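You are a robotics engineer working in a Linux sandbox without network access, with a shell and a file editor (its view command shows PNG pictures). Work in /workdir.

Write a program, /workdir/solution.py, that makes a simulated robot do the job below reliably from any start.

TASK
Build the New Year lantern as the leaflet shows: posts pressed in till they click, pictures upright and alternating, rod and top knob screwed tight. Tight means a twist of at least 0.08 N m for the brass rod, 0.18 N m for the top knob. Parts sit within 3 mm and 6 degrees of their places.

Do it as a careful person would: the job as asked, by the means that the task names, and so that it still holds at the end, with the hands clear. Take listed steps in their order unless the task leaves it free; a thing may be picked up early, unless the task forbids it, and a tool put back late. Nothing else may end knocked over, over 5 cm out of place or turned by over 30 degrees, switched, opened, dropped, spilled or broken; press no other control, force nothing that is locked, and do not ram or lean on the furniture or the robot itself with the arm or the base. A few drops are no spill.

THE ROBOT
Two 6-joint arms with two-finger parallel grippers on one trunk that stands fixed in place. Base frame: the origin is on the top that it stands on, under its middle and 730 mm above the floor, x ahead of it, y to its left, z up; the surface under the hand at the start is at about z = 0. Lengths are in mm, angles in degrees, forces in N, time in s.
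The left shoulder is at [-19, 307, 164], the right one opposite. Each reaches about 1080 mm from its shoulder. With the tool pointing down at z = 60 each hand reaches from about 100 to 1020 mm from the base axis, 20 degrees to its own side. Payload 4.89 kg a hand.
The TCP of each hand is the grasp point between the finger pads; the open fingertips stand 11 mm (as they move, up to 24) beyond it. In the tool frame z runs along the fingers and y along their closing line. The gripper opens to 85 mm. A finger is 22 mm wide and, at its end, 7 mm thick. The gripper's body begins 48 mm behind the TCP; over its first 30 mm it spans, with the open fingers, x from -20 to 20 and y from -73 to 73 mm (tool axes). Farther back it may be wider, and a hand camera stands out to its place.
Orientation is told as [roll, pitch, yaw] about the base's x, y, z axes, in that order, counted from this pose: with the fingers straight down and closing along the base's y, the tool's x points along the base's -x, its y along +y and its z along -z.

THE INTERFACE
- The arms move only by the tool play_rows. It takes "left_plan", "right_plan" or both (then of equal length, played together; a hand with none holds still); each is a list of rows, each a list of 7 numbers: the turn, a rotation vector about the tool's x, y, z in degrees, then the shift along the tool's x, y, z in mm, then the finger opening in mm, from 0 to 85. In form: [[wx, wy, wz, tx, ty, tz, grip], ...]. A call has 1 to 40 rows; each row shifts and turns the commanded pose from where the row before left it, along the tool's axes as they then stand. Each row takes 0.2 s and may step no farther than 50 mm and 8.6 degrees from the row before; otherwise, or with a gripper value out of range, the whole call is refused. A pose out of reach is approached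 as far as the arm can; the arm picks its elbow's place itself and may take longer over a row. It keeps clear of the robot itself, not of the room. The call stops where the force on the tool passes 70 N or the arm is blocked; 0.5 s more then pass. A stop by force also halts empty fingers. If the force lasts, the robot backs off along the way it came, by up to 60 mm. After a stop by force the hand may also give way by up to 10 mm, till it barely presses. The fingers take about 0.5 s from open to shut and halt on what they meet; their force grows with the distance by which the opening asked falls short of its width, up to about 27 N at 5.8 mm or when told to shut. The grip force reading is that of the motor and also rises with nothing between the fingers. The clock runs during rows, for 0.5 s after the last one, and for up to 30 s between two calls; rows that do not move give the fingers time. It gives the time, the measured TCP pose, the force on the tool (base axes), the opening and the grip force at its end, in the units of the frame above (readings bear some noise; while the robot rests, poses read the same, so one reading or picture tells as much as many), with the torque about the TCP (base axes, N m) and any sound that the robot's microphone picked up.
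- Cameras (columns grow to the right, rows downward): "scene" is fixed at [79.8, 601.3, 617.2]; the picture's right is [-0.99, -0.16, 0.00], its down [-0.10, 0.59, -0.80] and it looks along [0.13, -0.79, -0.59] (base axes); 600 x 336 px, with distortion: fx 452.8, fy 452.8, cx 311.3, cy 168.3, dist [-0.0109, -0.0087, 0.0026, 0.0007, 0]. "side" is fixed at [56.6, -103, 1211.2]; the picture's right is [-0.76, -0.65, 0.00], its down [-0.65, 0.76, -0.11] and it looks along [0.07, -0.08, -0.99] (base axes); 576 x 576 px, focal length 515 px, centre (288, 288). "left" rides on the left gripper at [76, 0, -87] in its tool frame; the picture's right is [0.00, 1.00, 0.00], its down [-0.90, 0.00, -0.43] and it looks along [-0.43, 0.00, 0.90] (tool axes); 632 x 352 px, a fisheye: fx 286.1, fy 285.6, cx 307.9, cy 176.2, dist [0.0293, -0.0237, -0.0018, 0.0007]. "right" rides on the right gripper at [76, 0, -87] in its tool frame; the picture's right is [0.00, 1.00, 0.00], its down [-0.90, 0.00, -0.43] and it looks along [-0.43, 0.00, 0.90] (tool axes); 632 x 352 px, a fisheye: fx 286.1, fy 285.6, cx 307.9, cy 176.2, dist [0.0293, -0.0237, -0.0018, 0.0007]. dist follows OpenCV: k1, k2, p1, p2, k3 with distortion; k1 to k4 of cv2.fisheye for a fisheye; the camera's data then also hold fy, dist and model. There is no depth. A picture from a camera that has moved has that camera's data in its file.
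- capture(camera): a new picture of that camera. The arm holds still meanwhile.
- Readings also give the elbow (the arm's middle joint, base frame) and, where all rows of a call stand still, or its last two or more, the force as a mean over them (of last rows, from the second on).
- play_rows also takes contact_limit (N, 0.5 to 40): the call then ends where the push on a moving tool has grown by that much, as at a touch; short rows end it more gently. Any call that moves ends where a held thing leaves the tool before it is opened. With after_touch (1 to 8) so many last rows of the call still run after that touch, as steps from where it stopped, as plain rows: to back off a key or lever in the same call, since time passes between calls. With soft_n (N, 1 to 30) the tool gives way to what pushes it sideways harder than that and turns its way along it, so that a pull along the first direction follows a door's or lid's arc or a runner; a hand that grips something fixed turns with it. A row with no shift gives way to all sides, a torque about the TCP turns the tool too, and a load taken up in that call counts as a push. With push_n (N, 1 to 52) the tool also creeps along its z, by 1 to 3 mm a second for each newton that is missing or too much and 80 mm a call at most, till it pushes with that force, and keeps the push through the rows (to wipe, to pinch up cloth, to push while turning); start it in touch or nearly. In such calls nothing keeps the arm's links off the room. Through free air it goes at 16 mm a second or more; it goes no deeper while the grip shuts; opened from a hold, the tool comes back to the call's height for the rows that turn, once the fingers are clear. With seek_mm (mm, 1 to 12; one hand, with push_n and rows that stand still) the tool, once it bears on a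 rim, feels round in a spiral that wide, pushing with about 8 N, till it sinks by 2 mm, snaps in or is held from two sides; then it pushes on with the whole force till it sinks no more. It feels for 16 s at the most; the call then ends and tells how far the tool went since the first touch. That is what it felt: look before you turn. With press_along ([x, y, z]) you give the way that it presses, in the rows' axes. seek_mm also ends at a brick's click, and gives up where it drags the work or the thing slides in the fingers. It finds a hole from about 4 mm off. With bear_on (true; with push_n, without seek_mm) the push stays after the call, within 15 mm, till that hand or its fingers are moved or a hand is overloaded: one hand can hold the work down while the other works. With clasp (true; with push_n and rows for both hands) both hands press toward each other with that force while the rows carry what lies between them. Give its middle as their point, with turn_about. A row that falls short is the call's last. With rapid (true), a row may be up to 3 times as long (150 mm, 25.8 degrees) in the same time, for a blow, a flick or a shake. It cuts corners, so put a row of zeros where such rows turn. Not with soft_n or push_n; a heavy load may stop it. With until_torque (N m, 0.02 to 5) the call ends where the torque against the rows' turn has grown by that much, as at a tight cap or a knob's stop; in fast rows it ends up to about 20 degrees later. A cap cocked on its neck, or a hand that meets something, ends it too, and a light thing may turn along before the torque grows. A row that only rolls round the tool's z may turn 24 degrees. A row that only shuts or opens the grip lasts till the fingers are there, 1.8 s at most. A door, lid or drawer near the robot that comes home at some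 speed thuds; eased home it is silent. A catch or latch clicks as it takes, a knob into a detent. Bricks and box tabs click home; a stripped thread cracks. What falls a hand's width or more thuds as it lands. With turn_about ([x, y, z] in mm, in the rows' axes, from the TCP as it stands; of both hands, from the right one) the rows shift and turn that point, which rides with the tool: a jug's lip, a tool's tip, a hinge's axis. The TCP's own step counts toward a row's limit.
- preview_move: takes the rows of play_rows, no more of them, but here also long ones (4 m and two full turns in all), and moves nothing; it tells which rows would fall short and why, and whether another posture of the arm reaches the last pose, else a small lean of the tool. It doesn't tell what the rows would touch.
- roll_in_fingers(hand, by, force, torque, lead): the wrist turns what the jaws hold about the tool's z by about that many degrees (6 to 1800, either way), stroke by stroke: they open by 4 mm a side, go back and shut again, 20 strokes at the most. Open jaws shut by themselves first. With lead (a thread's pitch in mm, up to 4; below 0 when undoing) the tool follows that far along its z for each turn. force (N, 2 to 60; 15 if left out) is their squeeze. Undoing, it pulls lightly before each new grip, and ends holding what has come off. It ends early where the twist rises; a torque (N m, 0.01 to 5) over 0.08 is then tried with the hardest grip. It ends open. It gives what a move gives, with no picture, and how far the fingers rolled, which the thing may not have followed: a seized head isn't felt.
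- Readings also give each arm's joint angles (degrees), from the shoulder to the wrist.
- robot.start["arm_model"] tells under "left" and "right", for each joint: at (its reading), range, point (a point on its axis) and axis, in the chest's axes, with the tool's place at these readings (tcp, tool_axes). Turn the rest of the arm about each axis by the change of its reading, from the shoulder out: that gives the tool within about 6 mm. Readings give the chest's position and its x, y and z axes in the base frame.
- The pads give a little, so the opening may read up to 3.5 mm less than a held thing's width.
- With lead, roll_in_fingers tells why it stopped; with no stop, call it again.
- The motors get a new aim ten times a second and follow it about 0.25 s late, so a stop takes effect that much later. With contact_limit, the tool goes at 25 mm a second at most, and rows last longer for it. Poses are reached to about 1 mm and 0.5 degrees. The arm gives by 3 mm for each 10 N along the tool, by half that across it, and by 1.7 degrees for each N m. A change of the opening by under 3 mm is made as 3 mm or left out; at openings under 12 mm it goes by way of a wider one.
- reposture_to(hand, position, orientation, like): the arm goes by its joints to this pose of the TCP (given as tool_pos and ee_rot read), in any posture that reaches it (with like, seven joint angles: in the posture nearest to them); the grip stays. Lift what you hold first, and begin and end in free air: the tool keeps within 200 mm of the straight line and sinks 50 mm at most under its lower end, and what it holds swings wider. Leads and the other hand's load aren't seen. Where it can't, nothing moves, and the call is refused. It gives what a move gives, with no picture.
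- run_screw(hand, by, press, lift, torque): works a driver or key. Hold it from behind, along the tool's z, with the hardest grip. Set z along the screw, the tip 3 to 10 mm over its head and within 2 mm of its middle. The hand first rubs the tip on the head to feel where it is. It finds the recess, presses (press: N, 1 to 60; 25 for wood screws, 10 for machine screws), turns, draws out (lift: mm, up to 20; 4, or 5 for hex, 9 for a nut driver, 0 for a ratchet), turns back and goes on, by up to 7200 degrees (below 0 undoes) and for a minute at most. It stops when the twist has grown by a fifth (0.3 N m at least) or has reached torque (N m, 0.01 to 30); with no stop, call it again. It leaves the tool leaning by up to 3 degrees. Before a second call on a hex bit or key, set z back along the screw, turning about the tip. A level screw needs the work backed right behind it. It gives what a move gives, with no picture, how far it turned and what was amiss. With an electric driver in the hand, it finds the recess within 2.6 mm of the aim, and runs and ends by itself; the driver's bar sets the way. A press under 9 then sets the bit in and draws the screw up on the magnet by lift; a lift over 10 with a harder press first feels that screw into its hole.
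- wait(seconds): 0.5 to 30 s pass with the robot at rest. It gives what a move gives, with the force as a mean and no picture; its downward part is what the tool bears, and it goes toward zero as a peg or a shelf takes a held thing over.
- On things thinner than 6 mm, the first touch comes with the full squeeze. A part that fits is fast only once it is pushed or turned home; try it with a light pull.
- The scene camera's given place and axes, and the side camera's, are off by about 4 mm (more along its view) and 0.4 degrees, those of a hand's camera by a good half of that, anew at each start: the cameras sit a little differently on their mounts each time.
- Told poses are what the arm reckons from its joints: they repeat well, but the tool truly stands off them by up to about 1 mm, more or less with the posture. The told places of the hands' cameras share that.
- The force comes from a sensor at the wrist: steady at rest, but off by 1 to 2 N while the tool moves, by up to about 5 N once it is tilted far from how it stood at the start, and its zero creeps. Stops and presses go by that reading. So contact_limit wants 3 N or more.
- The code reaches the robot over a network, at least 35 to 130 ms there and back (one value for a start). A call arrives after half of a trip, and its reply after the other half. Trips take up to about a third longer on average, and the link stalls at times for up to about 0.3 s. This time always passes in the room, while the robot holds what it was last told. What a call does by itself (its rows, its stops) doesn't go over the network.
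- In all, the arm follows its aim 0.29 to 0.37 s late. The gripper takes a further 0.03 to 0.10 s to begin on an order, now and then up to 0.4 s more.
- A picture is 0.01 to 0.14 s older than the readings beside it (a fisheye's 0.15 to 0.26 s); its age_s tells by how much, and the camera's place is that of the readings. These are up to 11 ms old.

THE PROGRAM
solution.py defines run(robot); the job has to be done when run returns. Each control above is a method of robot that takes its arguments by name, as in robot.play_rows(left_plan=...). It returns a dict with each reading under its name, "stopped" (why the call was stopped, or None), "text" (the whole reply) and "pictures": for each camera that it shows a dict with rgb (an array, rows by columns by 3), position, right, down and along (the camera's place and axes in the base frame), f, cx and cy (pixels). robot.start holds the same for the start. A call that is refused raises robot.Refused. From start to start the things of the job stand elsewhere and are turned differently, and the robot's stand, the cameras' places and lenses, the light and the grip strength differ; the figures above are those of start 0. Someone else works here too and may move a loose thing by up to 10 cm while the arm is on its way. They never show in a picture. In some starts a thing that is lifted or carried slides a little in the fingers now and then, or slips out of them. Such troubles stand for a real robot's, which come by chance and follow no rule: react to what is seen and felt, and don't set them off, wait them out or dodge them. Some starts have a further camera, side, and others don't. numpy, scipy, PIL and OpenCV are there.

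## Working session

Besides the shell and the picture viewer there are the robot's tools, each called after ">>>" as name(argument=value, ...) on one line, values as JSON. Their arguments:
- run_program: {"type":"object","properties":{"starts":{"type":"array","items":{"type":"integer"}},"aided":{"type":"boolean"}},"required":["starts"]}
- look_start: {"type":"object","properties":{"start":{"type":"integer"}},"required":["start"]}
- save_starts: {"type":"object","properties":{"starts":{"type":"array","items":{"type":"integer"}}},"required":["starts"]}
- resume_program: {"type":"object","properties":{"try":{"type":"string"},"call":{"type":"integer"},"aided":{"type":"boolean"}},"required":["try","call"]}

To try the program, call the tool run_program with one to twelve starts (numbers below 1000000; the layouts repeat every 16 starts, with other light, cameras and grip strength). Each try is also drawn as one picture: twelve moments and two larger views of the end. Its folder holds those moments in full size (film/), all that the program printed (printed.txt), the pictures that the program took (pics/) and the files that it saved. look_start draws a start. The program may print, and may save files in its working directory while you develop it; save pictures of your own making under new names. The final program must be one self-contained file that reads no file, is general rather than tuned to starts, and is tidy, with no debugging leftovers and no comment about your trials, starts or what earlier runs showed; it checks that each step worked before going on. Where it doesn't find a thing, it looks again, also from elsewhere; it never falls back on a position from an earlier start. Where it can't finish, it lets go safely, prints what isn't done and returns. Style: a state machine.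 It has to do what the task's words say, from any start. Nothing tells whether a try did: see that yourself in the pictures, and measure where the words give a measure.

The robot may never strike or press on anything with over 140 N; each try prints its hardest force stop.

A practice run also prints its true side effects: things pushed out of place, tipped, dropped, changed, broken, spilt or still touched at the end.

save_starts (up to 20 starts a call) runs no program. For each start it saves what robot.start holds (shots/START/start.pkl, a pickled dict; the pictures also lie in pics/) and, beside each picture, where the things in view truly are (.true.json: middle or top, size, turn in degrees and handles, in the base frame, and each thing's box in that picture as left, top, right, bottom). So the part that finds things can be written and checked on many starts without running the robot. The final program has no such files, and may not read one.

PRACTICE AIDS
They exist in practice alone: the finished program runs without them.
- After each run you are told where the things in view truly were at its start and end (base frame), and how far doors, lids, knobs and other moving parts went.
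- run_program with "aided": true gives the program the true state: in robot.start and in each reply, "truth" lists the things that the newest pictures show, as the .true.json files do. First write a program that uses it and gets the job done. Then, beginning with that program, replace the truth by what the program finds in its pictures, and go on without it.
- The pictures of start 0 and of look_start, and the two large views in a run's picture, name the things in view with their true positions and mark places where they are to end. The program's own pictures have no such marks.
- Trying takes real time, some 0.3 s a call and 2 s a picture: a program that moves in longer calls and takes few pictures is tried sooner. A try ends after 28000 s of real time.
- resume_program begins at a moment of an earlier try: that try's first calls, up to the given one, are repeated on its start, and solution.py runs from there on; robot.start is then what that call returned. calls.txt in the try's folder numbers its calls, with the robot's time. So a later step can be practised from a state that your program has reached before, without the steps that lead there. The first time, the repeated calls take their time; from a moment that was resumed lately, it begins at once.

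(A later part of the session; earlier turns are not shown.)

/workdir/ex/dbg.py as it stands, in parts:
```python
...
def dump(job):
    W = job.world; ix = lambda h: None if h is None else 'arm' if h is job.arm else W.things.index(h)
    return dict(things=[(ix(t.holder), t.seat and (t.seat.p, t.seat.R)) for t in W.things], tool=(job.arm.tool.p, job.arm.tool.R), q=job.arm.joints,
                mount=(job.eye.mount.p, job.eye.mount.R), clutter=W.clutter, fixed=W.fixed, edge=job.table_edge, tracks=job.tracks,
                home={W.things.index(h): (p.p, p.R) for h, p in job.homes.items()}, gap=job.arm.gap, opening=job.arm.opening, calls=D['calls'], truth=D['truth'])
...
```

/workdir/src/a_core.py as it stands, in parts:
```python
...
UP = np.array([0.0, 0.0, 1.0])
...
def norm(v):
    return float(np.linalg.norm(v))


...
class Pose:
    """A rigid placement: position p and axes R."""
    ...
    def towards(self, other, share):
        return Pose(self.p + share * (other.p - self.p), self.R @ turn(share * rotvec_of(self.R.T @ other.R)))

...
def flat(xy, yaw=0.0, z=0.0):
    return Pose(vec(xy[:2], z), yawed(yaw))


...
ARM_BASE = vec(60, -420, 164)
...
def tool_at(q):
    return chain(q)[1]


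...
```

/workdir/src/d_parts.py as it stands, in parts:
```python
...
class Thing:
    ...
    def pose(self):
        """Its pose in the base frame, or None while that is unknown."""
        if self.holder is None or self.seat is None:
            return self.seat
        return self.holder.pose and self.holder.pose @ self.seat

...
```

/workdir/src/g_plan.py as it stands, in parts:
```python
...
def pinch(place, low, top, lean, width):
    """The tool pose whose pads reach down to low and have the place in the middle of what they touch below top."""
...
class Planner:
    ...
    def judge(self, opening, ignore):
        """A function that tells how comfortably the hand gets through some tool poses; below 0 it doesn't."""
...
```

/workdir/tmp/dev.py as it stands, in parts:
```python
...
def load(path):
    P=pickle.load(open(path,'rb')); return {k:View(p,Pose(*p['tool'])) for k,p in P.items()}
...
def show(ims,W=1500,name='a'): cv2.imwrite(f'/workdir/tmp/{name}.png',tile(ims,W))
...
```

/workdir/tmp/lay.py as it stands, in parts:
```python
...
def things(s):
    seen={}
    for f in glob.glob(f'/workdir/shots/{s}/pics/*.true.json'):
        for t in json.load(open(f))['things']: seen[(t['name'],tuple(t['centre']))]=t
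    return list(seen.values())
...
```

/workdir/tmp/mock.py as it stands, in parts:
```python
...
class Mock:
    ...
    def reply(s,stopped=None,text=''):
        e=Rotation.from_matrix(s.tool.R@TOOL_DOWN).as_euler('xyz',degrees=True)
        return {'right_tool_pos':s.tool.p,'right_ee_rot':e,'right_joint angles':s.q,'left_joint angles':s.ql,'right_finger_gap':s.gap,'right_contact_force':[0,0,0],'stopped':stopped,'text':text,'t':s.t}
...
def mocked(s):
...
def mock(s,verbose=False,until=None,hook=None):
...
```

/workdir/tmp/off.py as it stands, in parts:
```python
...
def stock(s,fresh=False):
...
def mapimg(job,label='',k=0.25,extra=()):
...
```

View /workdir/runs/033_start9/film.png

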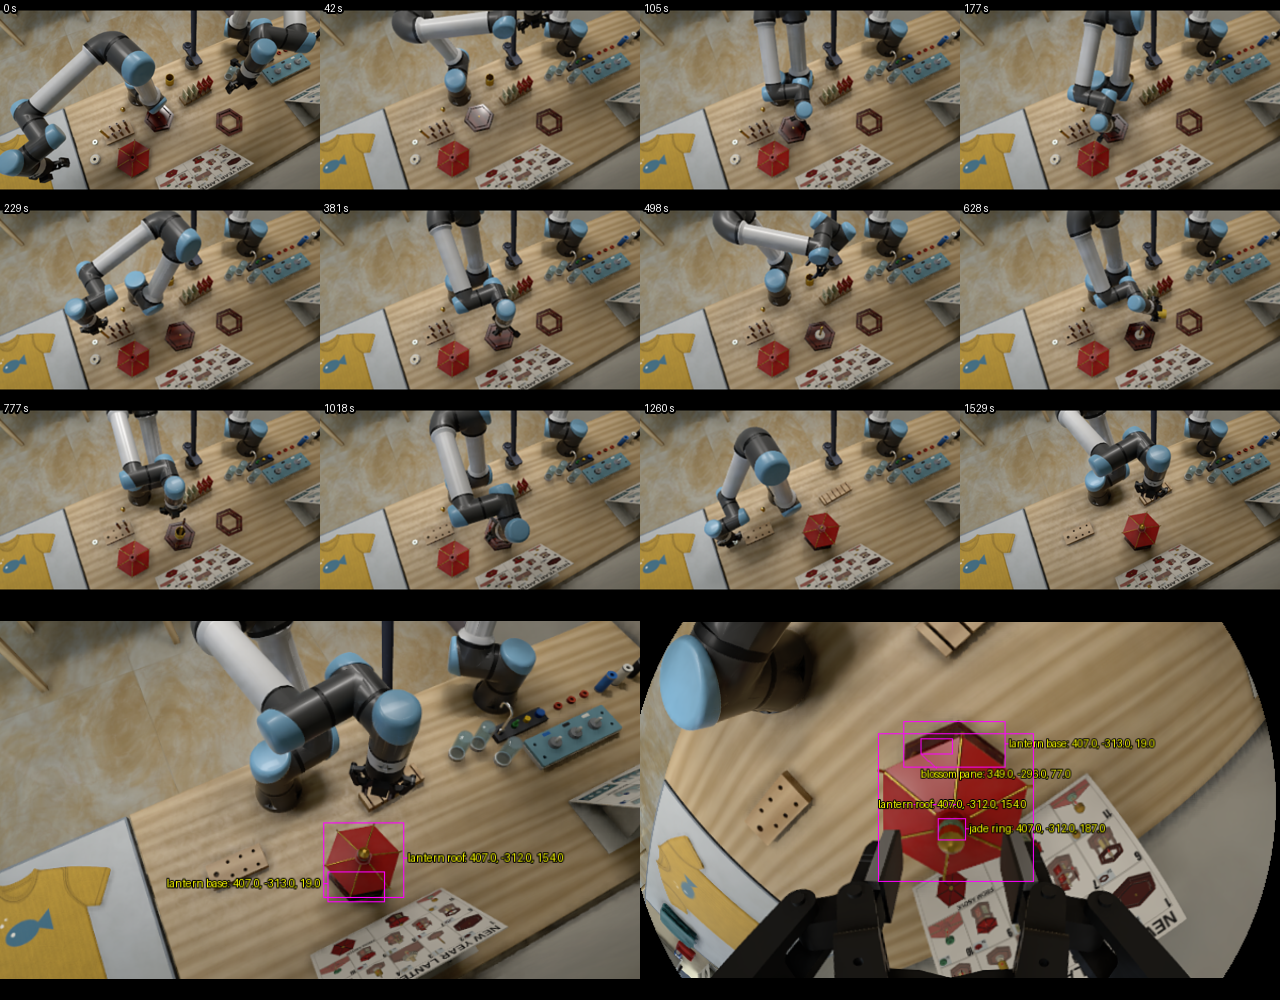

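```bash
cd /workdir; cat tmp/o1.txt | cut -c1-400; for r in runs/033*; do echo == $r; head -1 $r/printed.txt; grep -E "Trouble|NO q|cand|not found|heard" $r/printed.txt | grep -v "heard: snap" | cut -c1-200; grep -c snap $r/printed.txt; grep "  check" $r/printed.txt | awk '{printf "%s%s:%s ", substr($4,1,3), ($(NF-1)=="True"?"":"!"), $NF}'; echo; done; ls runs/033_start9
```

```text
5 cpu 76 robot 707 calls 244 rack[96. 10.] PARK:base>table13 (place_base 32s) base[114. 120.] ro13 li13 sh11 po9 (next_step 9s) po13 po12 po13 po13 po13 cr12 bl13 bl13 bl12 ba13 ba13 ba12 ro13 ja13 to13 rack[11.  0.]
6 cpu 71 robot 694 calls 243 rack[96.  0.] PARK:base>table12 (place_base 30s) base[125. 120.] ro13 li13 sh11 po9 po13 po12 po13 po13 po12 cr12 bl13 bl12 bl12 ba13 ba13 ba12 ro13 ja13 to13 rack[16.  0.]
10 cpu 108 robot 718 calls 247 rack[217.  60.] PARK:base>table13 (place_base 29s) base[ 35. 120.] ro13 li13 sh13 po12 po13 po12 po13 po13 po13 cr12 bl13 bl13 bl12 ba13 ba13 ba12 ro13 ja13 PARK:top >table12 to13 (tidy 37s) ASTRAY
11 cpu 68 robot 695 calls 243 rack[96. 50.] PARK:base>table13 (place_base 25s) base[108.  60.] ro13 li13 sh13 po12 po13 po12 po13 po13 po13 cr12 bl13 bl13 bl12 ba13 ba13 ba12 ro13 ja13 to13 rack[16.  0.] (tidy 13s)
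12 cpu 65 robot 690 calls 243 rack[32.  0.] PARK:base>table12 (place_base 28s) base[181. 180.] ro13 li13 sh6 po12 po12 po13 po13 po13 po13 cr12 bl13 bl13 bl12 ba13 ba13 ba12 ro13 ja12 PARK:top >table12 to13
13 cpu 74 robot 732 calls 255 rack[96.  0.] PARK:base>table13 (place_base 28s) base[114. 120.] ro13 li13 sh11 po9 po13 po12 po13 po13 po12 cr12 bl13 bl13 bl12 ba13 ba12 ba12 ro13 ja12 PARK:top >table11 to13 rack[16.  0.]
14 cpu 71 robot 699 calls 252 rack[80.  0.] PARK:base>table12 (place_base 29s) base[126. 120.] ro12 li13 sh11 po12 po13 po12 po13 po13 po13 cr12 bl13 bl13 bl12 ba12 ba12 ba13 ro13 ja13 PARK:top >table12 to13 rack[16.  0.]
15 cpu 72 robot 672 calls 232 rack[112.   0.] (place_base 32s) base[0. 0.] ro13 li13 sh13 po12 po12 po13 po13 po13 po13 cr12 bl13 bl13 bl12 ba13 ba13 ba12 ro13 ja13 to13 rack[16.  0.]
7 cpu 134 robot 893 calls 290 PARK:base>table13 (place_base 24s) base[517.  60.] PARK:rod>table12 PARK:rod>table12 ro12 stand li13 sh13 po12 po13 po12 po13 po13 po13 cr12 bl13 bl13 bl12 ba13 ba13 ba12 ro13 PARK:jade>table10 (next_step 16s) ja13 to13 stand (tidy 46s)
0 cpu 81 robot 836 calls 273 PARK:base>table12 (place_base 26s) base[586. 120.] PARK:rod>table12 ro12 li13 sh13 po12 po11 po12 po12 po10 po12 cr12 bl12 bl12 bl12 ba13 ba13 ba12 PARK:roof>table13 (next_step 13s) ro13 ja12 PARK:top >table12 to13
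== runs/033_start2
/workdir/runs/033_start2
Trouble: the base is not between the fingers.
[39 117s]   cand base 1.88 q 0.90 tone 0.8 at [ 314.4 -382.8   18.5] z [0. 0. 1.] err [-0.6  0.2 -0.5] yaw 0 tilt 0.0/0
[39 117s]   cand base 1.72 q 0.81 tone 0.8 at [ 314.7 -383.3   20.5] z [-0.  0.  1.] err [-0.3 -0.3  1.5] yaw 0 tilt 1.5/0
[39 117s]   cand base 1.25 q 0.37 tone 0.78 at [ 323.9 -371.7   18.5] z [0. 0. 1.] err [ 8.9 11.3 -0.5] yaw 0 tilt 0.0/0
[45 130s]   cand base 1.82 q 0.85 tone 0.8 at [ 315.  -382.7   18.5] z [0. 0. 1.] err [ 0.   0.3 -0.5] yaw 1 tilt 0.0/0
[45 130s]   cand base 1.35 q 0.85 tone 0.8 at [ 315.  -382.7   18.5] z [0. 0. 1.] err [ 0.   0.3 -0.5] yaw 1 tilt 0.0/0
[45 130s]   cand base 0.40 q 0.08 tone 0.45 at [ 352.9 -442.4   18.5] z [0. 0. 1.] err [ 37.9 -59.4  -0.5] yaw 7 tilt 0.0/0
6
rod:-1.3 lig:1.3 sha:-0.2 pos:-1.2 pos:-1.0 pos:7.1 pos:2.0 pos:0.6 pos:-1.3 cro:-0.2 blo:0.3 blo:0.3 blo:1.0 bam:1.6 bam:2.5 bam:1.6 roo:-0.3 jad:0.9 top:1.0 
== runs/033_start3
/workdir/runs/033_start3
Trouble: the base slipped out of the fingers.
[35 129s]   cand base 1.83 q 0.93 tone 0.93 at [ 407.8 -372.6   18.5] z [0. 0. 1.] err [ 1.8  2.4 -0.5] yaw 0 tilt 0.0/0
[35 129s]   cand base 1.50 q 0.93 tone 0.93 at [ 407.8 -372.6   18.5] z [0. 0. 1.] err [ 1.8  2.4 -0.5] yaw 0 tilt 0.0/0
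[35 129s]   cand base 1.50 q 0.93 tone 0.93 at [ 407.8 -372.6   18.5] z [0. 0. 1.] err [ 1.8  2.4 -0.5] yaw 0 tilt 0.0/0
[41 140s]   cand base 1.46 q 0.49 tone 0.81 at [ 406.1 -376.5   21.9] z [-0.   0.1  1. ] err [ 0.1 -1.5  2.9] yaw 1 tilt 3.7/0
[41 140s]   cand base 1.20 q 0.27 tone 0.77 at [ 417.3 -389.3   20.3] z [ 0.  -0.1  1. ] err [ 11.3 -14.3   1.3] yaw 1 tilt 4.1/0
[41 140s]   cand base 1.18 q 0.24 tone 0.8 at [ 421.4 -372.2   18.5] z [0. 0. 1.] err [15.4  2.8 -0.5] yaw 1 tilt 0.0/0
6
rod:-1.6 lig:0.7 sha:-0.5 pos:0.3 pos:-1.0 pos:1.4 pos:-0.7 pos:-1.6 pos:-0.7 cro:-0.8 blo:0.2 blo:1.6 blo:0.4 bam:3.3 bam:1.4 bam:1.3 roo:-0.0 jad:1.0 top:-0.4 
== runs/033_start4
/workdir/runs/033_start4
Trouble: the base slipped out of the fingers.
[40 134s]   cand base 1.69 q 0.72 tone 0.8 at [ 407.4 -301.    14. ] z [0. 0. 1.] err [-0.6  0.  -5. ] yaw 0 tilt 0.8/0
[40 134s]   cand base 1.64 q 0.72 tone 0.8 at [ 407.2 -300.8   14. ] z [ 0. -0.  1.] err [-0.8  0.2 -5. ] yaw 0 tilt 1.3/0
[40 134s]   cand base 1.63 q 0.72 tone 0.8 at [ 407.4 -301.    14. ] z [0. 0. 1.] err [-0.6  0.  -5. ] yaw 0 tilt 0.8/0
[46 147s]   cand base 1.49 q 0.54 tone 0.82 at [ 408.4 -301.8   18.5] z [0. 0. 1.] err [ 0.4 -0.8 -0.5] yaw -0 tilt 0.0/0
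[46 147s]   cand base 1.48 q 0.53 tone 0.82 at [ 408.4 -301.8   18.5] z [0. 0. 1.] err [ 0.4 -0.8 -0.5] yaw -0 tilt 0.0/0
[46 147s]   cand base 1.46 q 0.54 tone 0.82 at [ 408.4 -301.8   18.5] z [0. 0. 1.] err [ 0.4 -0.8 -0.5] yaw -0 tilt 0.0/0
6
rod:-1.3 lig:1.3 sha:-0.1 pos:-1.6 pos:2.6 pos:-1.1 pos:1.4 pos:-1.7 pos:0.7 cro:0.1 blo:1.4 blo:1.2 blo:1.7 bam:3.5 bam:4.2 bam:3.4 roo:-0.9 jad:1.5 top:-0.5 
== runs/033_start9
/workdir/runs/033_start9
Trouble: the base is not between the fingers.
[39 119s]   cand base 1.69 q 0.76 tone 0.79 at [ 300.6 -434.8   13.6] z [0. 0. 1.] err [-0.4  0.2 -5.4] yaw -0 tilt 1.2/0
[39 119s]   cand base 1.68 q 0.76 tone 0.79 at [ 300.6 -434.8   13.6] z [0. 0. 1.] err [-0.4  0.2 -5.4] yaw -0 tilt 1.2/0
[39 119s]   cand base 1.34 q 0.49 tone 0.77 at [ 297.6 -434.6   26.2] z [ 0.1 -0.1  1. ] err [-3.4  0.4  7.2] yaw 1 tilt 8.6/0
[45 132s]   cand base 1.49 q 0.61 tone 0.74 at [ 301.1 -434.    18.5] z [0. 0. 1.] err [ 0.1  1.  -0.5] yaw -0 tilt 0.0/0
[45 132s]   cand base 1.44 q 0.61 tone 0.74 at [ 301.1 -434.    18.5] z [0. 0. 1.] err [ 0.1  1.  -0.5] yaw -0 tilt 0.0/0
[45 132s]   cand base 1.08 q 0.61 tone 0.74 at [ 301.1 -434.    18.5] z [0. 0. 1.] err [ 0.1  1.  -0.5] yaw -0 tilt 0.0/0
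Trouble: the shade tube does not seem to sit in its place.
[149 558s]   cand shade tube 1.26 q 0.69 tone 0.94 at [ 406.4 -313.3   73.5] z [-0.  0. -1.] err [-0.6  0.7  2.5] yaw 0 tilt 178.1/0
[149 558s]   cand shade tube 1.25 q 0.68 tone 0.93 at [ 406.5 -313.1   75.2] z [-0.  0. -1.] err [-0.5  0.9  4.2] yaw 0 tilt 178.5/0
[149 558s]   cand shade tube 1.22 q 0.65 tone 0.94 at [ 406.3 -313.3   70. ] z [ 0. -0.  1.] err [-0.7  0.7 -1. ] yaw 0 tilt 1.1/0
[155 573s]   cand shade tube 1.31 q 0.73 tone 0.97 at [ 406.3 -313.5   71.7] z [-0. -0. -1.] err [-0.7  0.5  0.7] yaw 0 tilt 179.3/0
[155 573s]   cand shade tube 1.31 q 0.73 tone 0.95 at [ 406.3 -313.6   71.7] z [-0. -0. -1.] err [-0.7  0.4  0.7] yaw 0 tilt 179.2/0
[155 573s]   cand shade tube 1.30 q 0.73 tone 0.95 at [ 406.3 -313.6   71.7] z [-0. -0. -1.] err [-0.7  0.4  0.7] yaw 0 tilt 179.2/0
6
rod:-0.1 lig:1.1 sha:6.1 sha:-1.2 pos:0.4 pos:1.5 pos:1.8 pos:-0.3 pos:-1.6 pos:-1.9 cro:-0.2 blo:1.4 blo:3.7 blo:1.7 bam:3.5 bam:3.5 bam:3.9 roo:-0.4 jad:2.2 top:0.4 
calls.txt
film
film.png
pics
printed.txt
rec.pkl
solution.py
```

```bash
cd /workdir && for s in 2 3 4 9; do echo == $s; grep -B14 -A1 -m1 Trouble runs/033_start$s/printed.txt | cut -c1-190; done; sed -n 26,36p runs/033_start3/calls.txt | cut -c1-200
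```

```text
== 2
/workdir/runs/033_start2
[0 0s] wake cpu 0
[8 8s] survey cpu 1
[26 61s]   stock roof 414,-658 0.59; crown 474,-150 0.84; base 358,-442 0.77; rack 274,-182 0.35; stand 242,-690 0.43; shade 146,-238 0.63; light 366,-874 0.55; jade  158,-602 0.57; top k 26
[26 61s] clear_rack cpu 29
[26 61s] place_base cpu 29
[26 61s]   site [ 420. -468.    0.] 1.16
[26 61s] fetch cpu 57
[26 61s]   move base [ 359.9 -441.6    0. ] z [  0.   0. -10.] to [ 420. -468.    0.] z [  0.   0. -10.] merit 1.27 w 8
[28 97s]   see base ok q 0.60 tone 0.81 moved [-0.1 -0.4  0. ] -0.3 err [ 0.9  0.  -0.5] yaw 0 tilt 0.0/0
[31 103s]   grasp base gap 0.0 F [-0.4 -0.1  0.4] off [-0.1 -0.4  0. ]
Trouble: the base is not between the fingers.
[33 106s] recover cpu 58
== 3
/workdir/runs/033_start3
[0 0s] wake cpu 0
[8 7s] survey cpu 1
[26 61s]   stock roof 426,-690 0.61; crown 434,-150 0.79; base 262,-414 0.79; rack 210,-158 0.31; stand 218,-690 0.43; shade 50,-110 0.55; light 338,-874 0.47; jade  202,-862 0.28; top k 86,
[26 61s] clear_rack cpu 30
[26 61s] fetch cpu 32
[26 61s]   move base [ 263.7 -411.4    0. ] z [-4.  5. -7.] to [ 408. -384.    0.] z [ 2.  7. -7.] merit 0.63 w 8
[28 82s]   see base ok q 0.84 tone 0.89 moved [ 0.5 -3.6  0. ] -0.4 err [ 0.2 -2.  -0.5] yaw 0 tilt 0.0/0
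[31 88s]   grasp base gap 7.7 F [ 0.7  0.3 -0.9] off [ 0.1 -0.3 -0.4]
[32 89s] bring cpu 32
[33 92s]   stop: stopped in row 11 (right hand): the held thing left the tool F [-0.2  0.5 -3.2] p [ 404.  -394.4   87.2]
Trouble: the base slipped out of the fingers.
[33 92s] recover cpu 32
== 4
/workdir/runs/033_start4
[0 0s] wake cpu 0
[8 8s] survey cpu 0
[27 67s]   stock roof 418,-602 0.64; crown 374,-106 0.79; base 250,-366 0.76; rack 218,-126 0.45; stand 254,-578 0.48; shade 66,-286 0.65; light 226,-814 0.48; jade  354,-762 0.72; top k 138
[27 67s] clear_rack cpu 29
[27 67s] place_base cpu 29
[27 67s]   site [ 408. -300.    0.] 1.16
[27 67s] fetch cpu 57
[27 67s]   move base [ 253. -368.    0.] z [ -3.  -0. -10.] to [ 408. -300.    0.] z [  3.   0. -10.] merit 1.14 w 8
[29 104s]   see base ok q 0.63 tone 0.69 moved [ 1.3 -1.2  0. ] 0.0 err [ 0.4  0.8 -0.5] yaw -0 tilt 0.0/0
[32 110s]   grasp base gap 7.1 F [-0.4 -0.2  1.2] off [0.1 0.2 0.4]
[33 112s] bring cpu 57
[34 118s]   stop: stopped in row 27 (right hand): the held thing left the tool F [ 0.3 -0.3  0.4] p [ 404.  -300.1   90.1]
Trouble: the base slipped out of the fingers.
[34 118s] recover cpu 57
== 9
/workdir/runs/033_start9
[0 0s] wake cpu 0
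[8 8s] survey cpu 1
[26 62s]   stock roof 406,-606 0.63; crown 466,-2 0.83; base 254,-370 0.77; rack 210,-94 0.42; stand 234,-626 0.47; shade 58,-202 0.63; light 314,-802 0.54; jade  222,-770 0.43; top k 102,-5
[26 62s] clear_rack cpu 30
[26 62s] place_base cpu 30
[26 62s]   site [ 408. -300.    0.] 1.16
[26 62s] fetch cpu 58
[26 62s]   move base [ 256.5 -373.3    0. ] z [ -3.  -0. -10.] to [ 408. -300.    0.] z [  3.   0. -10.] merit 1.25 w 8
[28 99s]   see base ok q 0.59 tone 0.73 moved [-1.4 -0.2  0. ] 0.2 err [ 1.2  0.5 -0.5] yaw 0 tilt 0.0/0
[31 105s]   grasp base gap 0.0 F [-0.3 -1.4 -0.9] off [-0.1  0.4 -0.2]
Trouble: the base is not between the fingers.
[33 108s] recover cpu 59
26 60.9 s capture
27 81.5 s play_rows
28 81.6 s capture
29 83.2 s play_rows
30 86.3 s play_rows
31 87.8 s play_rows
32 89.3 s play_rows
33 92.2 s play_rows
34 128.8 s play_rows
35 128.8 s capture
36 131.6 s play_rows
```

```bash
cd /workdir && grep -A48 -m1 "move shade" runs/033_start9/printed.txt | cut -c1-170; grep -A22 -m1 "move roof" runs/033_start3/printed.txt | cut -c1-170; grep -c "  lower" runs/033*/printed.txt
```

```text
[126 487s]   move shade tube [  58. -202.    0.] z [ 8. -0. -6.] to [ 409.1 -313.6   35.7] z [-2.  8. -6.] merit 1.17 w 55
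[129 505s]   see shade tube ok q 0.66 tone 0.88 moved [ 2.5 -1.9  0. ] 0.0 err [-0.5  0.1  0. ] yaw 0 tilt 0.0/0
[132 512s]   grasp shade tube gap 53.7 F [1.6 2.5 0.6] off [-0.   0.5  0.1]
[133 513s] bring cpu 95
[136 525s]   see shade tube ok q 0.84 tone 0.67 moved [ 0.3  0.4 -1.9] 0.0 err [ 0.6  0.1 -2. ] yaw 0 tilt 0.3/0
[136 525s]   see shade tube ok q 0.71 tone 0.72 moved [ 0.5  0.6 -0.1] 0.0 err [ 0.7  0.1 -0.2] yaw 0 tilt 0.5/0
[136 525s]   see base ok q 0.88 tone None moved [-1.6 -0.3  0. ] -1.0 err [-0.5 -0.9 -0.5] yaw -0 tilt 0.0/0
[137 528s] fit cpu 96
[138 536s]   stop: stopped in row 39 (right hand): LIM F [ 0.  -0.9  0.3] p [ 407.5 -317.    99.5]
[138 536s]   lower [ 0.  -0.7 10.6] F [ 0.  -0.9  0.3]
[140 541s]   stop: stopped in row 14 (right hand): LIM F [ 0.4 -1.1 -1.2] p [ 407.4 -316.1   89.4]
[140 541s]   lower [ 0.4 -0.4  0.5] F [ 0.4 -1.1 -1.2]
[142 544s] check cpu 96
[143 544s]   see base ok q 0.45 tone None moved [1.4 0.  0. ] 0.3 err [ 0.9 -0.8 -0.5] yaw 0 tilt 0.0/0
[143 544s]   see shade tube ok q 0.76 tone 0.75 moved [ 0.2 -0.9  6.1] 0.0 err [ 1.9 -0.9  5.8] yaw 0 tilt 0.5/0
[143 544s]   check shade tube True 6.1
Trouble: the shade tube does not seem to sit in its place.
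[143 544s] recover cpu 96
[143 544s] search cpu 96
[149 558s]   cand shade tube 1.26 q 0.69 tone 0.94 at [ 406.4 -313.3   73.5] z [-0.  0. -1.] err [-0.6  0.7  2.5] yaw 0 tilt 178.1/0
[149 558s]   cand shade tube 1.25 q 0.68 tone 0.93 at [ 406.5 -313.1   75.2] z [-0.  0. -1.] err [-0.5  0.9  4.2] yaw 0 tilt 178.5/0
[149 558s]   cand shade tube 1.22 q 0.65 tone 0.94 at [ 406.3 -313.3   70. ] z [ 0. -0.  1.] err [-0.7  0.7 -1. ] yaw 0 tilt 1.1/0
[155 573s]   cand shade tube 1.31 q 0.73 tone 0.97 at [ 406.3 -313.5   71.7] z [-0. -0. -1.] err [-0.7  0.5  0.7] yaw 0 tilt 179.3/0
[155 573s]   cand shade tube 1.31 q 0.73 tone 0.95 at [ 406.3 -313.6   71.7] z [-0. -0. -1.] err [-0.7  0.4  0.7] yaw 0 tilt 179.2/0
[155 573s]   cand shade tube 1.30 q 0.73 tone 0.95 at [ 406.3 -313.6   71.7] z [-0. -0. -1.] err [-0.7  0.4  0.7] yaw 0 tilt 179.2/0
[155 573s] resume cpu 100
[155 573s] next_step cpu 100
[155 573s] fetch cpu 116
[155 573s]   move shade tube [ 406.7 -313.3  106.7] z [ 2. -7. -7.] to [ 365.5 -113.7   27.5] z [-2. -7. -7.] merit 1.24 w 55
[157 592s]   see shade tube ok q 0.73 tone 0.97 moved [ 0.5 -1.  -1.2] -6.0 err [-0.1  0.9 -0.5] yaw 0 tilt 178.1/0
[160 599s]   grasp shade tube gap 54.0 F [0.  0.  0.9] off [-0.4  0.3  0.3]
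[161 603s] bring cpu 116
[164 613s]   see shade tube ok q 0.89 tone 0.97 moved [ 0.7 -0.4 -2.5] 1.5 err [ 0.  -0.5 -2.2] yaw 0 tilt 90.6/88
[165 614s] fit cpu 116
[166 619s]   stop: stopped in row 19 (right hand): LIM F [-1.4 -2.1  0.2] p [ 344.4 -144.5   38.9]
[166 619s]   lower [ 0.7  0.1 -1.8] F [-1.4 -2.1  0.2]
[168 622s] check cpu 116
[169 622s]   see shade tube ok q 0.97 tone 0.98 moved [-1.6  2.2 -1.1] 1.6 err [ 0.5  1.2 -0.9] yaw 0 tilt 90.4/90
[169 622s] next_step cpu 116
[169 622s] fetch cpu 116
[169 622s]   move shade tube [ 363.9 -111.5   26.4] z [ 1.  6. -8.] to [ 408.9 -313.8   35.7] z [-2.  8. -5.] merit 1.08 w 55
[171 628s]   see shade tube ok q 0.86 tone 1.0 moved [0.3 1.2 0.7] -0.6 err [ 0.8  2.3 -0. ] yaw 0 tilt 90.2/90
[174 634s]   grasp shade tube gap 54.9 F [-0.2  0.7  0.4] off [-0.1 -0.   0.2]
[175 636s] bring cpu 117
[177 644s]   see shade tube ok q 0.79 tone 0.88 moved [ 0.4 -0.2  0.4] 0.0 err [ 0.8  0.1 -0.7] yaw 0 tilt 0.5/179
[177 644s]   see base ok q 0.84 tone None moved [-1.3 -0.8  0. ] -0.2 err [-0.4 -1.7 -0.5] yaw 0 tilt 0.0/0
[179 648s] fit cpu 117
[180 656s]   stop: stopped in row 39 (right hand): LIM F [ 0.4 -0.5 -0.7] p [ 410.1 -326.3   95.3]
[180 656s]   lower [ 0.1 -1.2  9.3] F [ 0.4 -0.5 -0.7]
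[349 1077s]   move roof [ 424.9 -688.8    0. ] z [  0.   0. -10.] to [ 416.3 -359.   126. ] z [  0.   0. -10.] merit 1.29 w 33
[351 1085s]   see roof ok q 0.93 tone 0.78 moved [2.  0.2 0. ] -0.3 err [-0.1  0.4  0. ] yaw -0 tilt 0.0/0
[354 1091s]   grasp roof gap 31.2 F [0.3 0.  0.8] off [0.3 0.1 0. ]
[355 1093s] bring cpu 132
[358 1103s]   see roof ok q 0.91 tone 0.72 moved [-0.3  0.1 -5.8] 7.3 err [-0.1  0.1  0.5] yaw -0 tilt 0.1/0
[360 1106s] fit cpu 132
[361 1115s]   stop: stopped in row 40 (right hand): LIM F [-0.3  0.2 -1. ] p [ 417.6 -359.2  200.5]
[361 1115s]   lower [0.5 0.1 0.2] F [-0.3  0.2 -1. ]
[363 1118s] check cpu 132
[364 1118s]   see base ok q 0.82 tone None moved [0.8 0.1 0. ] -0.1 err [ 1.2  0.1 -0.5] yaw 0 tilt 0.0/0
[364 1118s]   see roof ok q 0.89 tone 0.79 moved [ 0.1 -0.  -0. ] -0.0 err [ 0.   0.1 -0. ] yaw 0 tilt 0.4/0
[364 1118s]   check roof True -0.0
[364 1118s] next_step cpu 133
[364 1118s] fetch cpu 135
[364 1118s]   move jade ring [ 202. -862.    0.] z [  0.   0. -10.] to [ 417.2 -358.9  182. ] z [  0.   0. -10.] merit 1.29 w 30
[366 1125s]   see jade ring ok q 0.90 tone 0.99 moved [-2.6  1.6  0. ] 0.0 err [-0.6 -0.4  0. ] yaw 0 tilt 0.0/0
[369 1131s]   grasp jade ring gap 27.5 F [0.4 0.  1. ] off [ 0.4  0.1 -0.2]
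[370 1133s] bring cpu 135
[372 1140s]   see jade ring ok q 0.78 tone 0.74 moved [ 0.5  0.1 -0.4] 0.0 err [ 0.4  0.3 -0.1] yaw 0 tilt 0.3/0
[372 1140s]   see jade ring ok q 0.78 tone 0.75 moved [ 0.5  0.1 -0.1] 0.0 err [0.3 0.3 0.2] yaw 0 tilt 0.3/0
[372 1140s]   see base ok q 0.81 tone None moved [0.1 0.4 0. ] -0.1 err [ 1.2  0.4 -0.5] yaw 0 tilt 0.0/0
[375 1145s] fit cpu 135
[376 1149s]   stop: stopped in row 18 (right hand): LIM F [-0.2  0.3  1.2] p [ 417.8 -358.8  207.6]
runs/033_start2/printed.txt:35
runs/033_start3/printed.txt:35
runs/033_start4/printed.txt:31
runs/033_start9/printed.txt:48
```

```bash
cd /workdir && cat > tmp/t.py <<'EOF'
import sys; sys.argv=['x']
exec(open('/workdir/tmp/mock.py').read())
ims=[]
for s in (1,8,10):
    job,P=stock(s); print(s,'rack',job.rack.pose.p,job.rack.pose.yaw, 'dist',norm((job.rack.pose.p-ARM_BASE)[:2]))
    ims.append(cv2.resize(mapimg(job,str(s)),None,fx=1.3,fy=1.3)); ims.append(cv2.resize(cv2.imread(f'/workdir/tmp/map{s}.png'),None,fx=1.3,fy=1.3))
show(ims,1100)
EOF
python tmp/t.py
```

```text
1 rack [ 148.56915558 -199.55180414    0.        ] 0.8278342710542282 dist 237.5750457788597
8 rack [ 111.5153819  -188.64039574    0.        ] 36.0940082134575 dist 237.0255282739737
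10 rack [ 203.35495814 -390.06353329    0.        ] 1.694576779584039 dist 146.44738325538515
```

View /workdir/tmp/a.png

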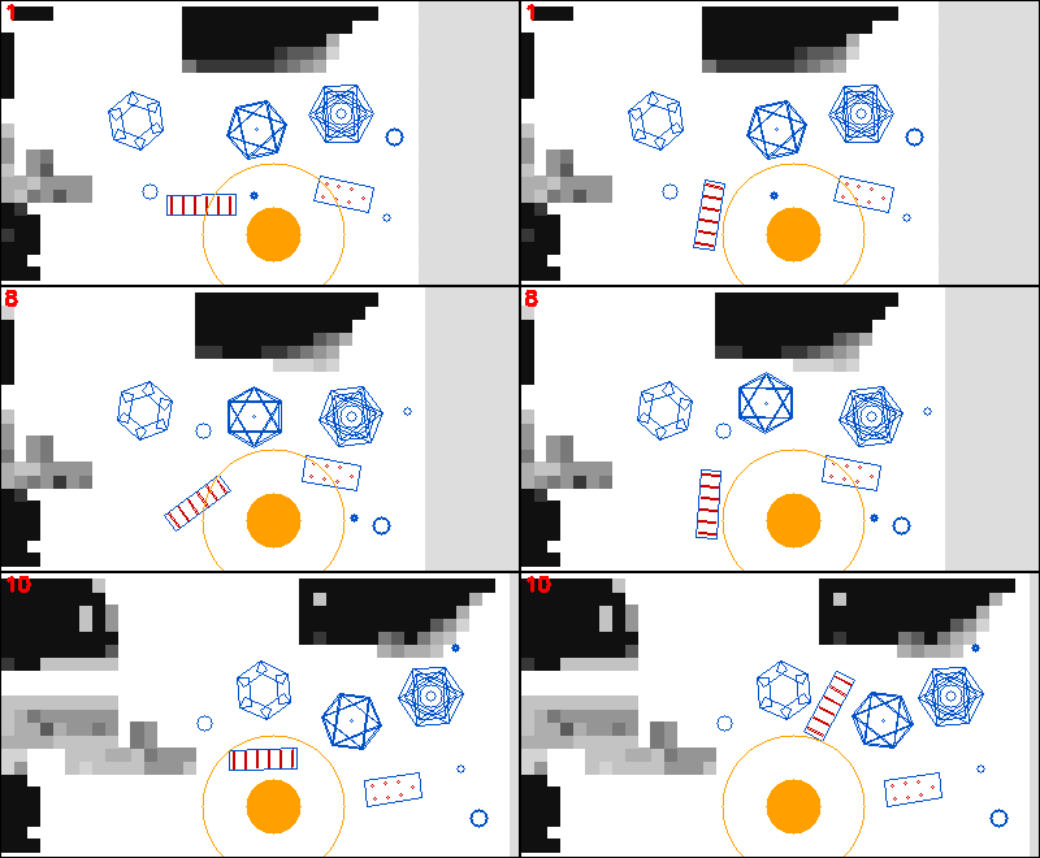

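```bash
cd /workdir && cat > tmp/t2.py <<'EOF'
import sys; S=int(sys.argv[1]); sys.argv=['x']
exec(open('/workdir/tmp/mock.py').read())
job,_=mock(S,until=19)
W=job.world; ix=lambda h: None if h is None else W.things.index(h)
pickle.dump(dict(things=[(ix(t.holder), t.seat and (t.seat.p, t.seat.R)) for t in W.things],home={W.things.index(h): (p.p, p.R) for h, p in job.homes.items()},q=job.arm.joints),open(f'/workdir/tmp/end{S}.pkl','wb'))
EOF
export OMP_NUM_THREADS=1 OPENBLAS_NUM_THREADS=1; echo 1 8 10 7 | tr ' ' '\n' | xargs -P2 -n1 python tmp/t2.py | cut -c1-100
cat > tmp/t3.py <<'EOF'
import sys; sys.argv=['x']
exec(open('/workdir/tmp/mock.py').read())
def ended(S):
    job,m=mocked(S); R=pickle.load(open(f'/workdir/tmp/end{S}.pkl','rb')); W=job.world
    for t,(h,s) in zip(W.things,R['things']): t.holder=None if h is None else W.things[h]; t.seat=s and Pose(*s)
    job.homes={W.things[k]:Pose(*p) for k,p in R['home'].items()}; m.q=R['q']; m.tool=tool_at(m.q); job.arm.reply=m.reply(); job.arm.aim=job.arm.tool
    return job,m
EOF
cat > tmp/t4.py <<'EOF'
exec(open('/workdir/tmp/t3.py').read())
for S in (1,8,10):
    job,m=ended(S); rack=job.rack; home=job.homes[rack]; J=job.planner.judge(78,[rack]); print(S,rack.pose.p,rack.pose.yaw,home.p,home.yaw)
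    for y in (-72,-36,0,36,72):
        for yaw in (-90,90):
            row=[]
            for lean in (-60,-50,-40,-25,0,25,40,50):
                g=pinch(flat((0,y),yaw),10,30,lean,62); row.append(''.join('X' if J([p@g,p@g+55*UP])>=0 else '.' for p in [rack.pose.towards(home,k/4) for k in range(5)]))
            print(y,yaw,*row)
EOF
python tmp/t4.py
```

```text
8 cpu 64 robot 738 calls 254 rack[28. 50.] PARK:base>table13 (place_base 26s) base[50. 60.] ro13 li1
1 cpu 71 robot 700 calls 243 rack[48. 80.] (place_base 26s) base[0. 0.] ro13 li13 sh13 po12 po13 po1
10 cpu 77 robot 716 calls 246 rack[217.  60.] PARK:base>table13 (place_base 31s) base[ 35. 120.] ro1
7 cpu 77 robot 868 calls 282 PARK:base>table13 (place_base 19s) base[517.  60.] PARK:rod>table12 PAR
1 [ 132.98273948 -165.78170836    0.        ] 80.82783427105423 [ 148.56915558 -199.55180414    0.        ] 0.8278342710542282
-72 -90 ..... ..... X.... XX... X.... ....X ..XXX .XXXX
-72 90 ....X .XXXX ..XXX ....X X.... XX... X.... .....
-36 -90 ..... X.... XX... XX... ..... ..XXX .XXXX ....X
-36 90 ..... ....X .XXXX ..XXX ..... XX... XX... X....
0 -90 ..... X.... XX... X.... ..... .XXXX ....X X...X
0 90 ..... X...X ....X .XXXX ..... X.... XX... X....
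36 -90 X.... XX... XX... X.... ...X. ....X X...X X...X
36 90 ..... X...X X...X ...XX ...X. X.... XX... XX...
72 -90 XX... X.... X.... X.... .XXXX X...X X...X X...X
72 90 ..... X...X X...X X...X .XXXX X.... X.... X....
8 [ 140.49905642 -163.26401449    0.        ] 86.09400821345774 [ 111.5153819  -188.64039574    0.        ] 36.0940082134575
-72 -90 ..... ..... XXX.. XXX.. X.... ..... ...XX ..X..
-72 90 ..... ..X.. ...XX ..... X.... XXX.. XXX.. .....
-36 -90 ..... X.... XXX.. XXX.. X.... ...XX ..X.. .X...
-36 90 ..... .X... ..X.. ...XX X.... XXX.. XXX.. X....
0 -90 X.... XXX.. XXX.. XX... ..... ..XXX .X... .X...
0 90 ..... .X... .X... ..XXX ..... XX... XXX.. XXX..
36 -90 XX... XX... XX... XX... ..... .X... .X... XX...
36 90 ..... XX... .X... .X... ..... XX... XX... XX...
72 -90 XXX.. XX... XX... XX... ..XXX XX... XX... XX...
72 90 ..... XX... XX... XX... ..XXX XX... XX... XX...
10 [ 366.48786224 -532.44013221    0.        ] 61.69457677958406 [ 203.35495814 -390.06353329    0.        ] 1.694576779584039
-72 -90 ..... ..... ..... ...X. X.X.. ..... ..... .....
-72 90 ..... ..... ..... ..... X.... ..... ..... .....
-36 -90 ..... ..... ..... X.X.. XX... ..... ..... .....
-36 90 ..... ..... ..... ..... X.... X..X. ..... .....
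0 -90 ..... ..... .X... .XX.. .X... ..... ..... .....
0 90 ..... ..... ..... ..... ..... ..... ..... .....
36 -90 ..... .X... .XX.. .XX.. X.... ..... ..... .....
36 90 ..... ..... ..... ..... X.... ..... ..... .....
72 -90 ..... XX... XXX.. XX... ..... ..... ..... .....
72 90 ..... ..... ....X ..... ..... X.X.. X.... .....
```

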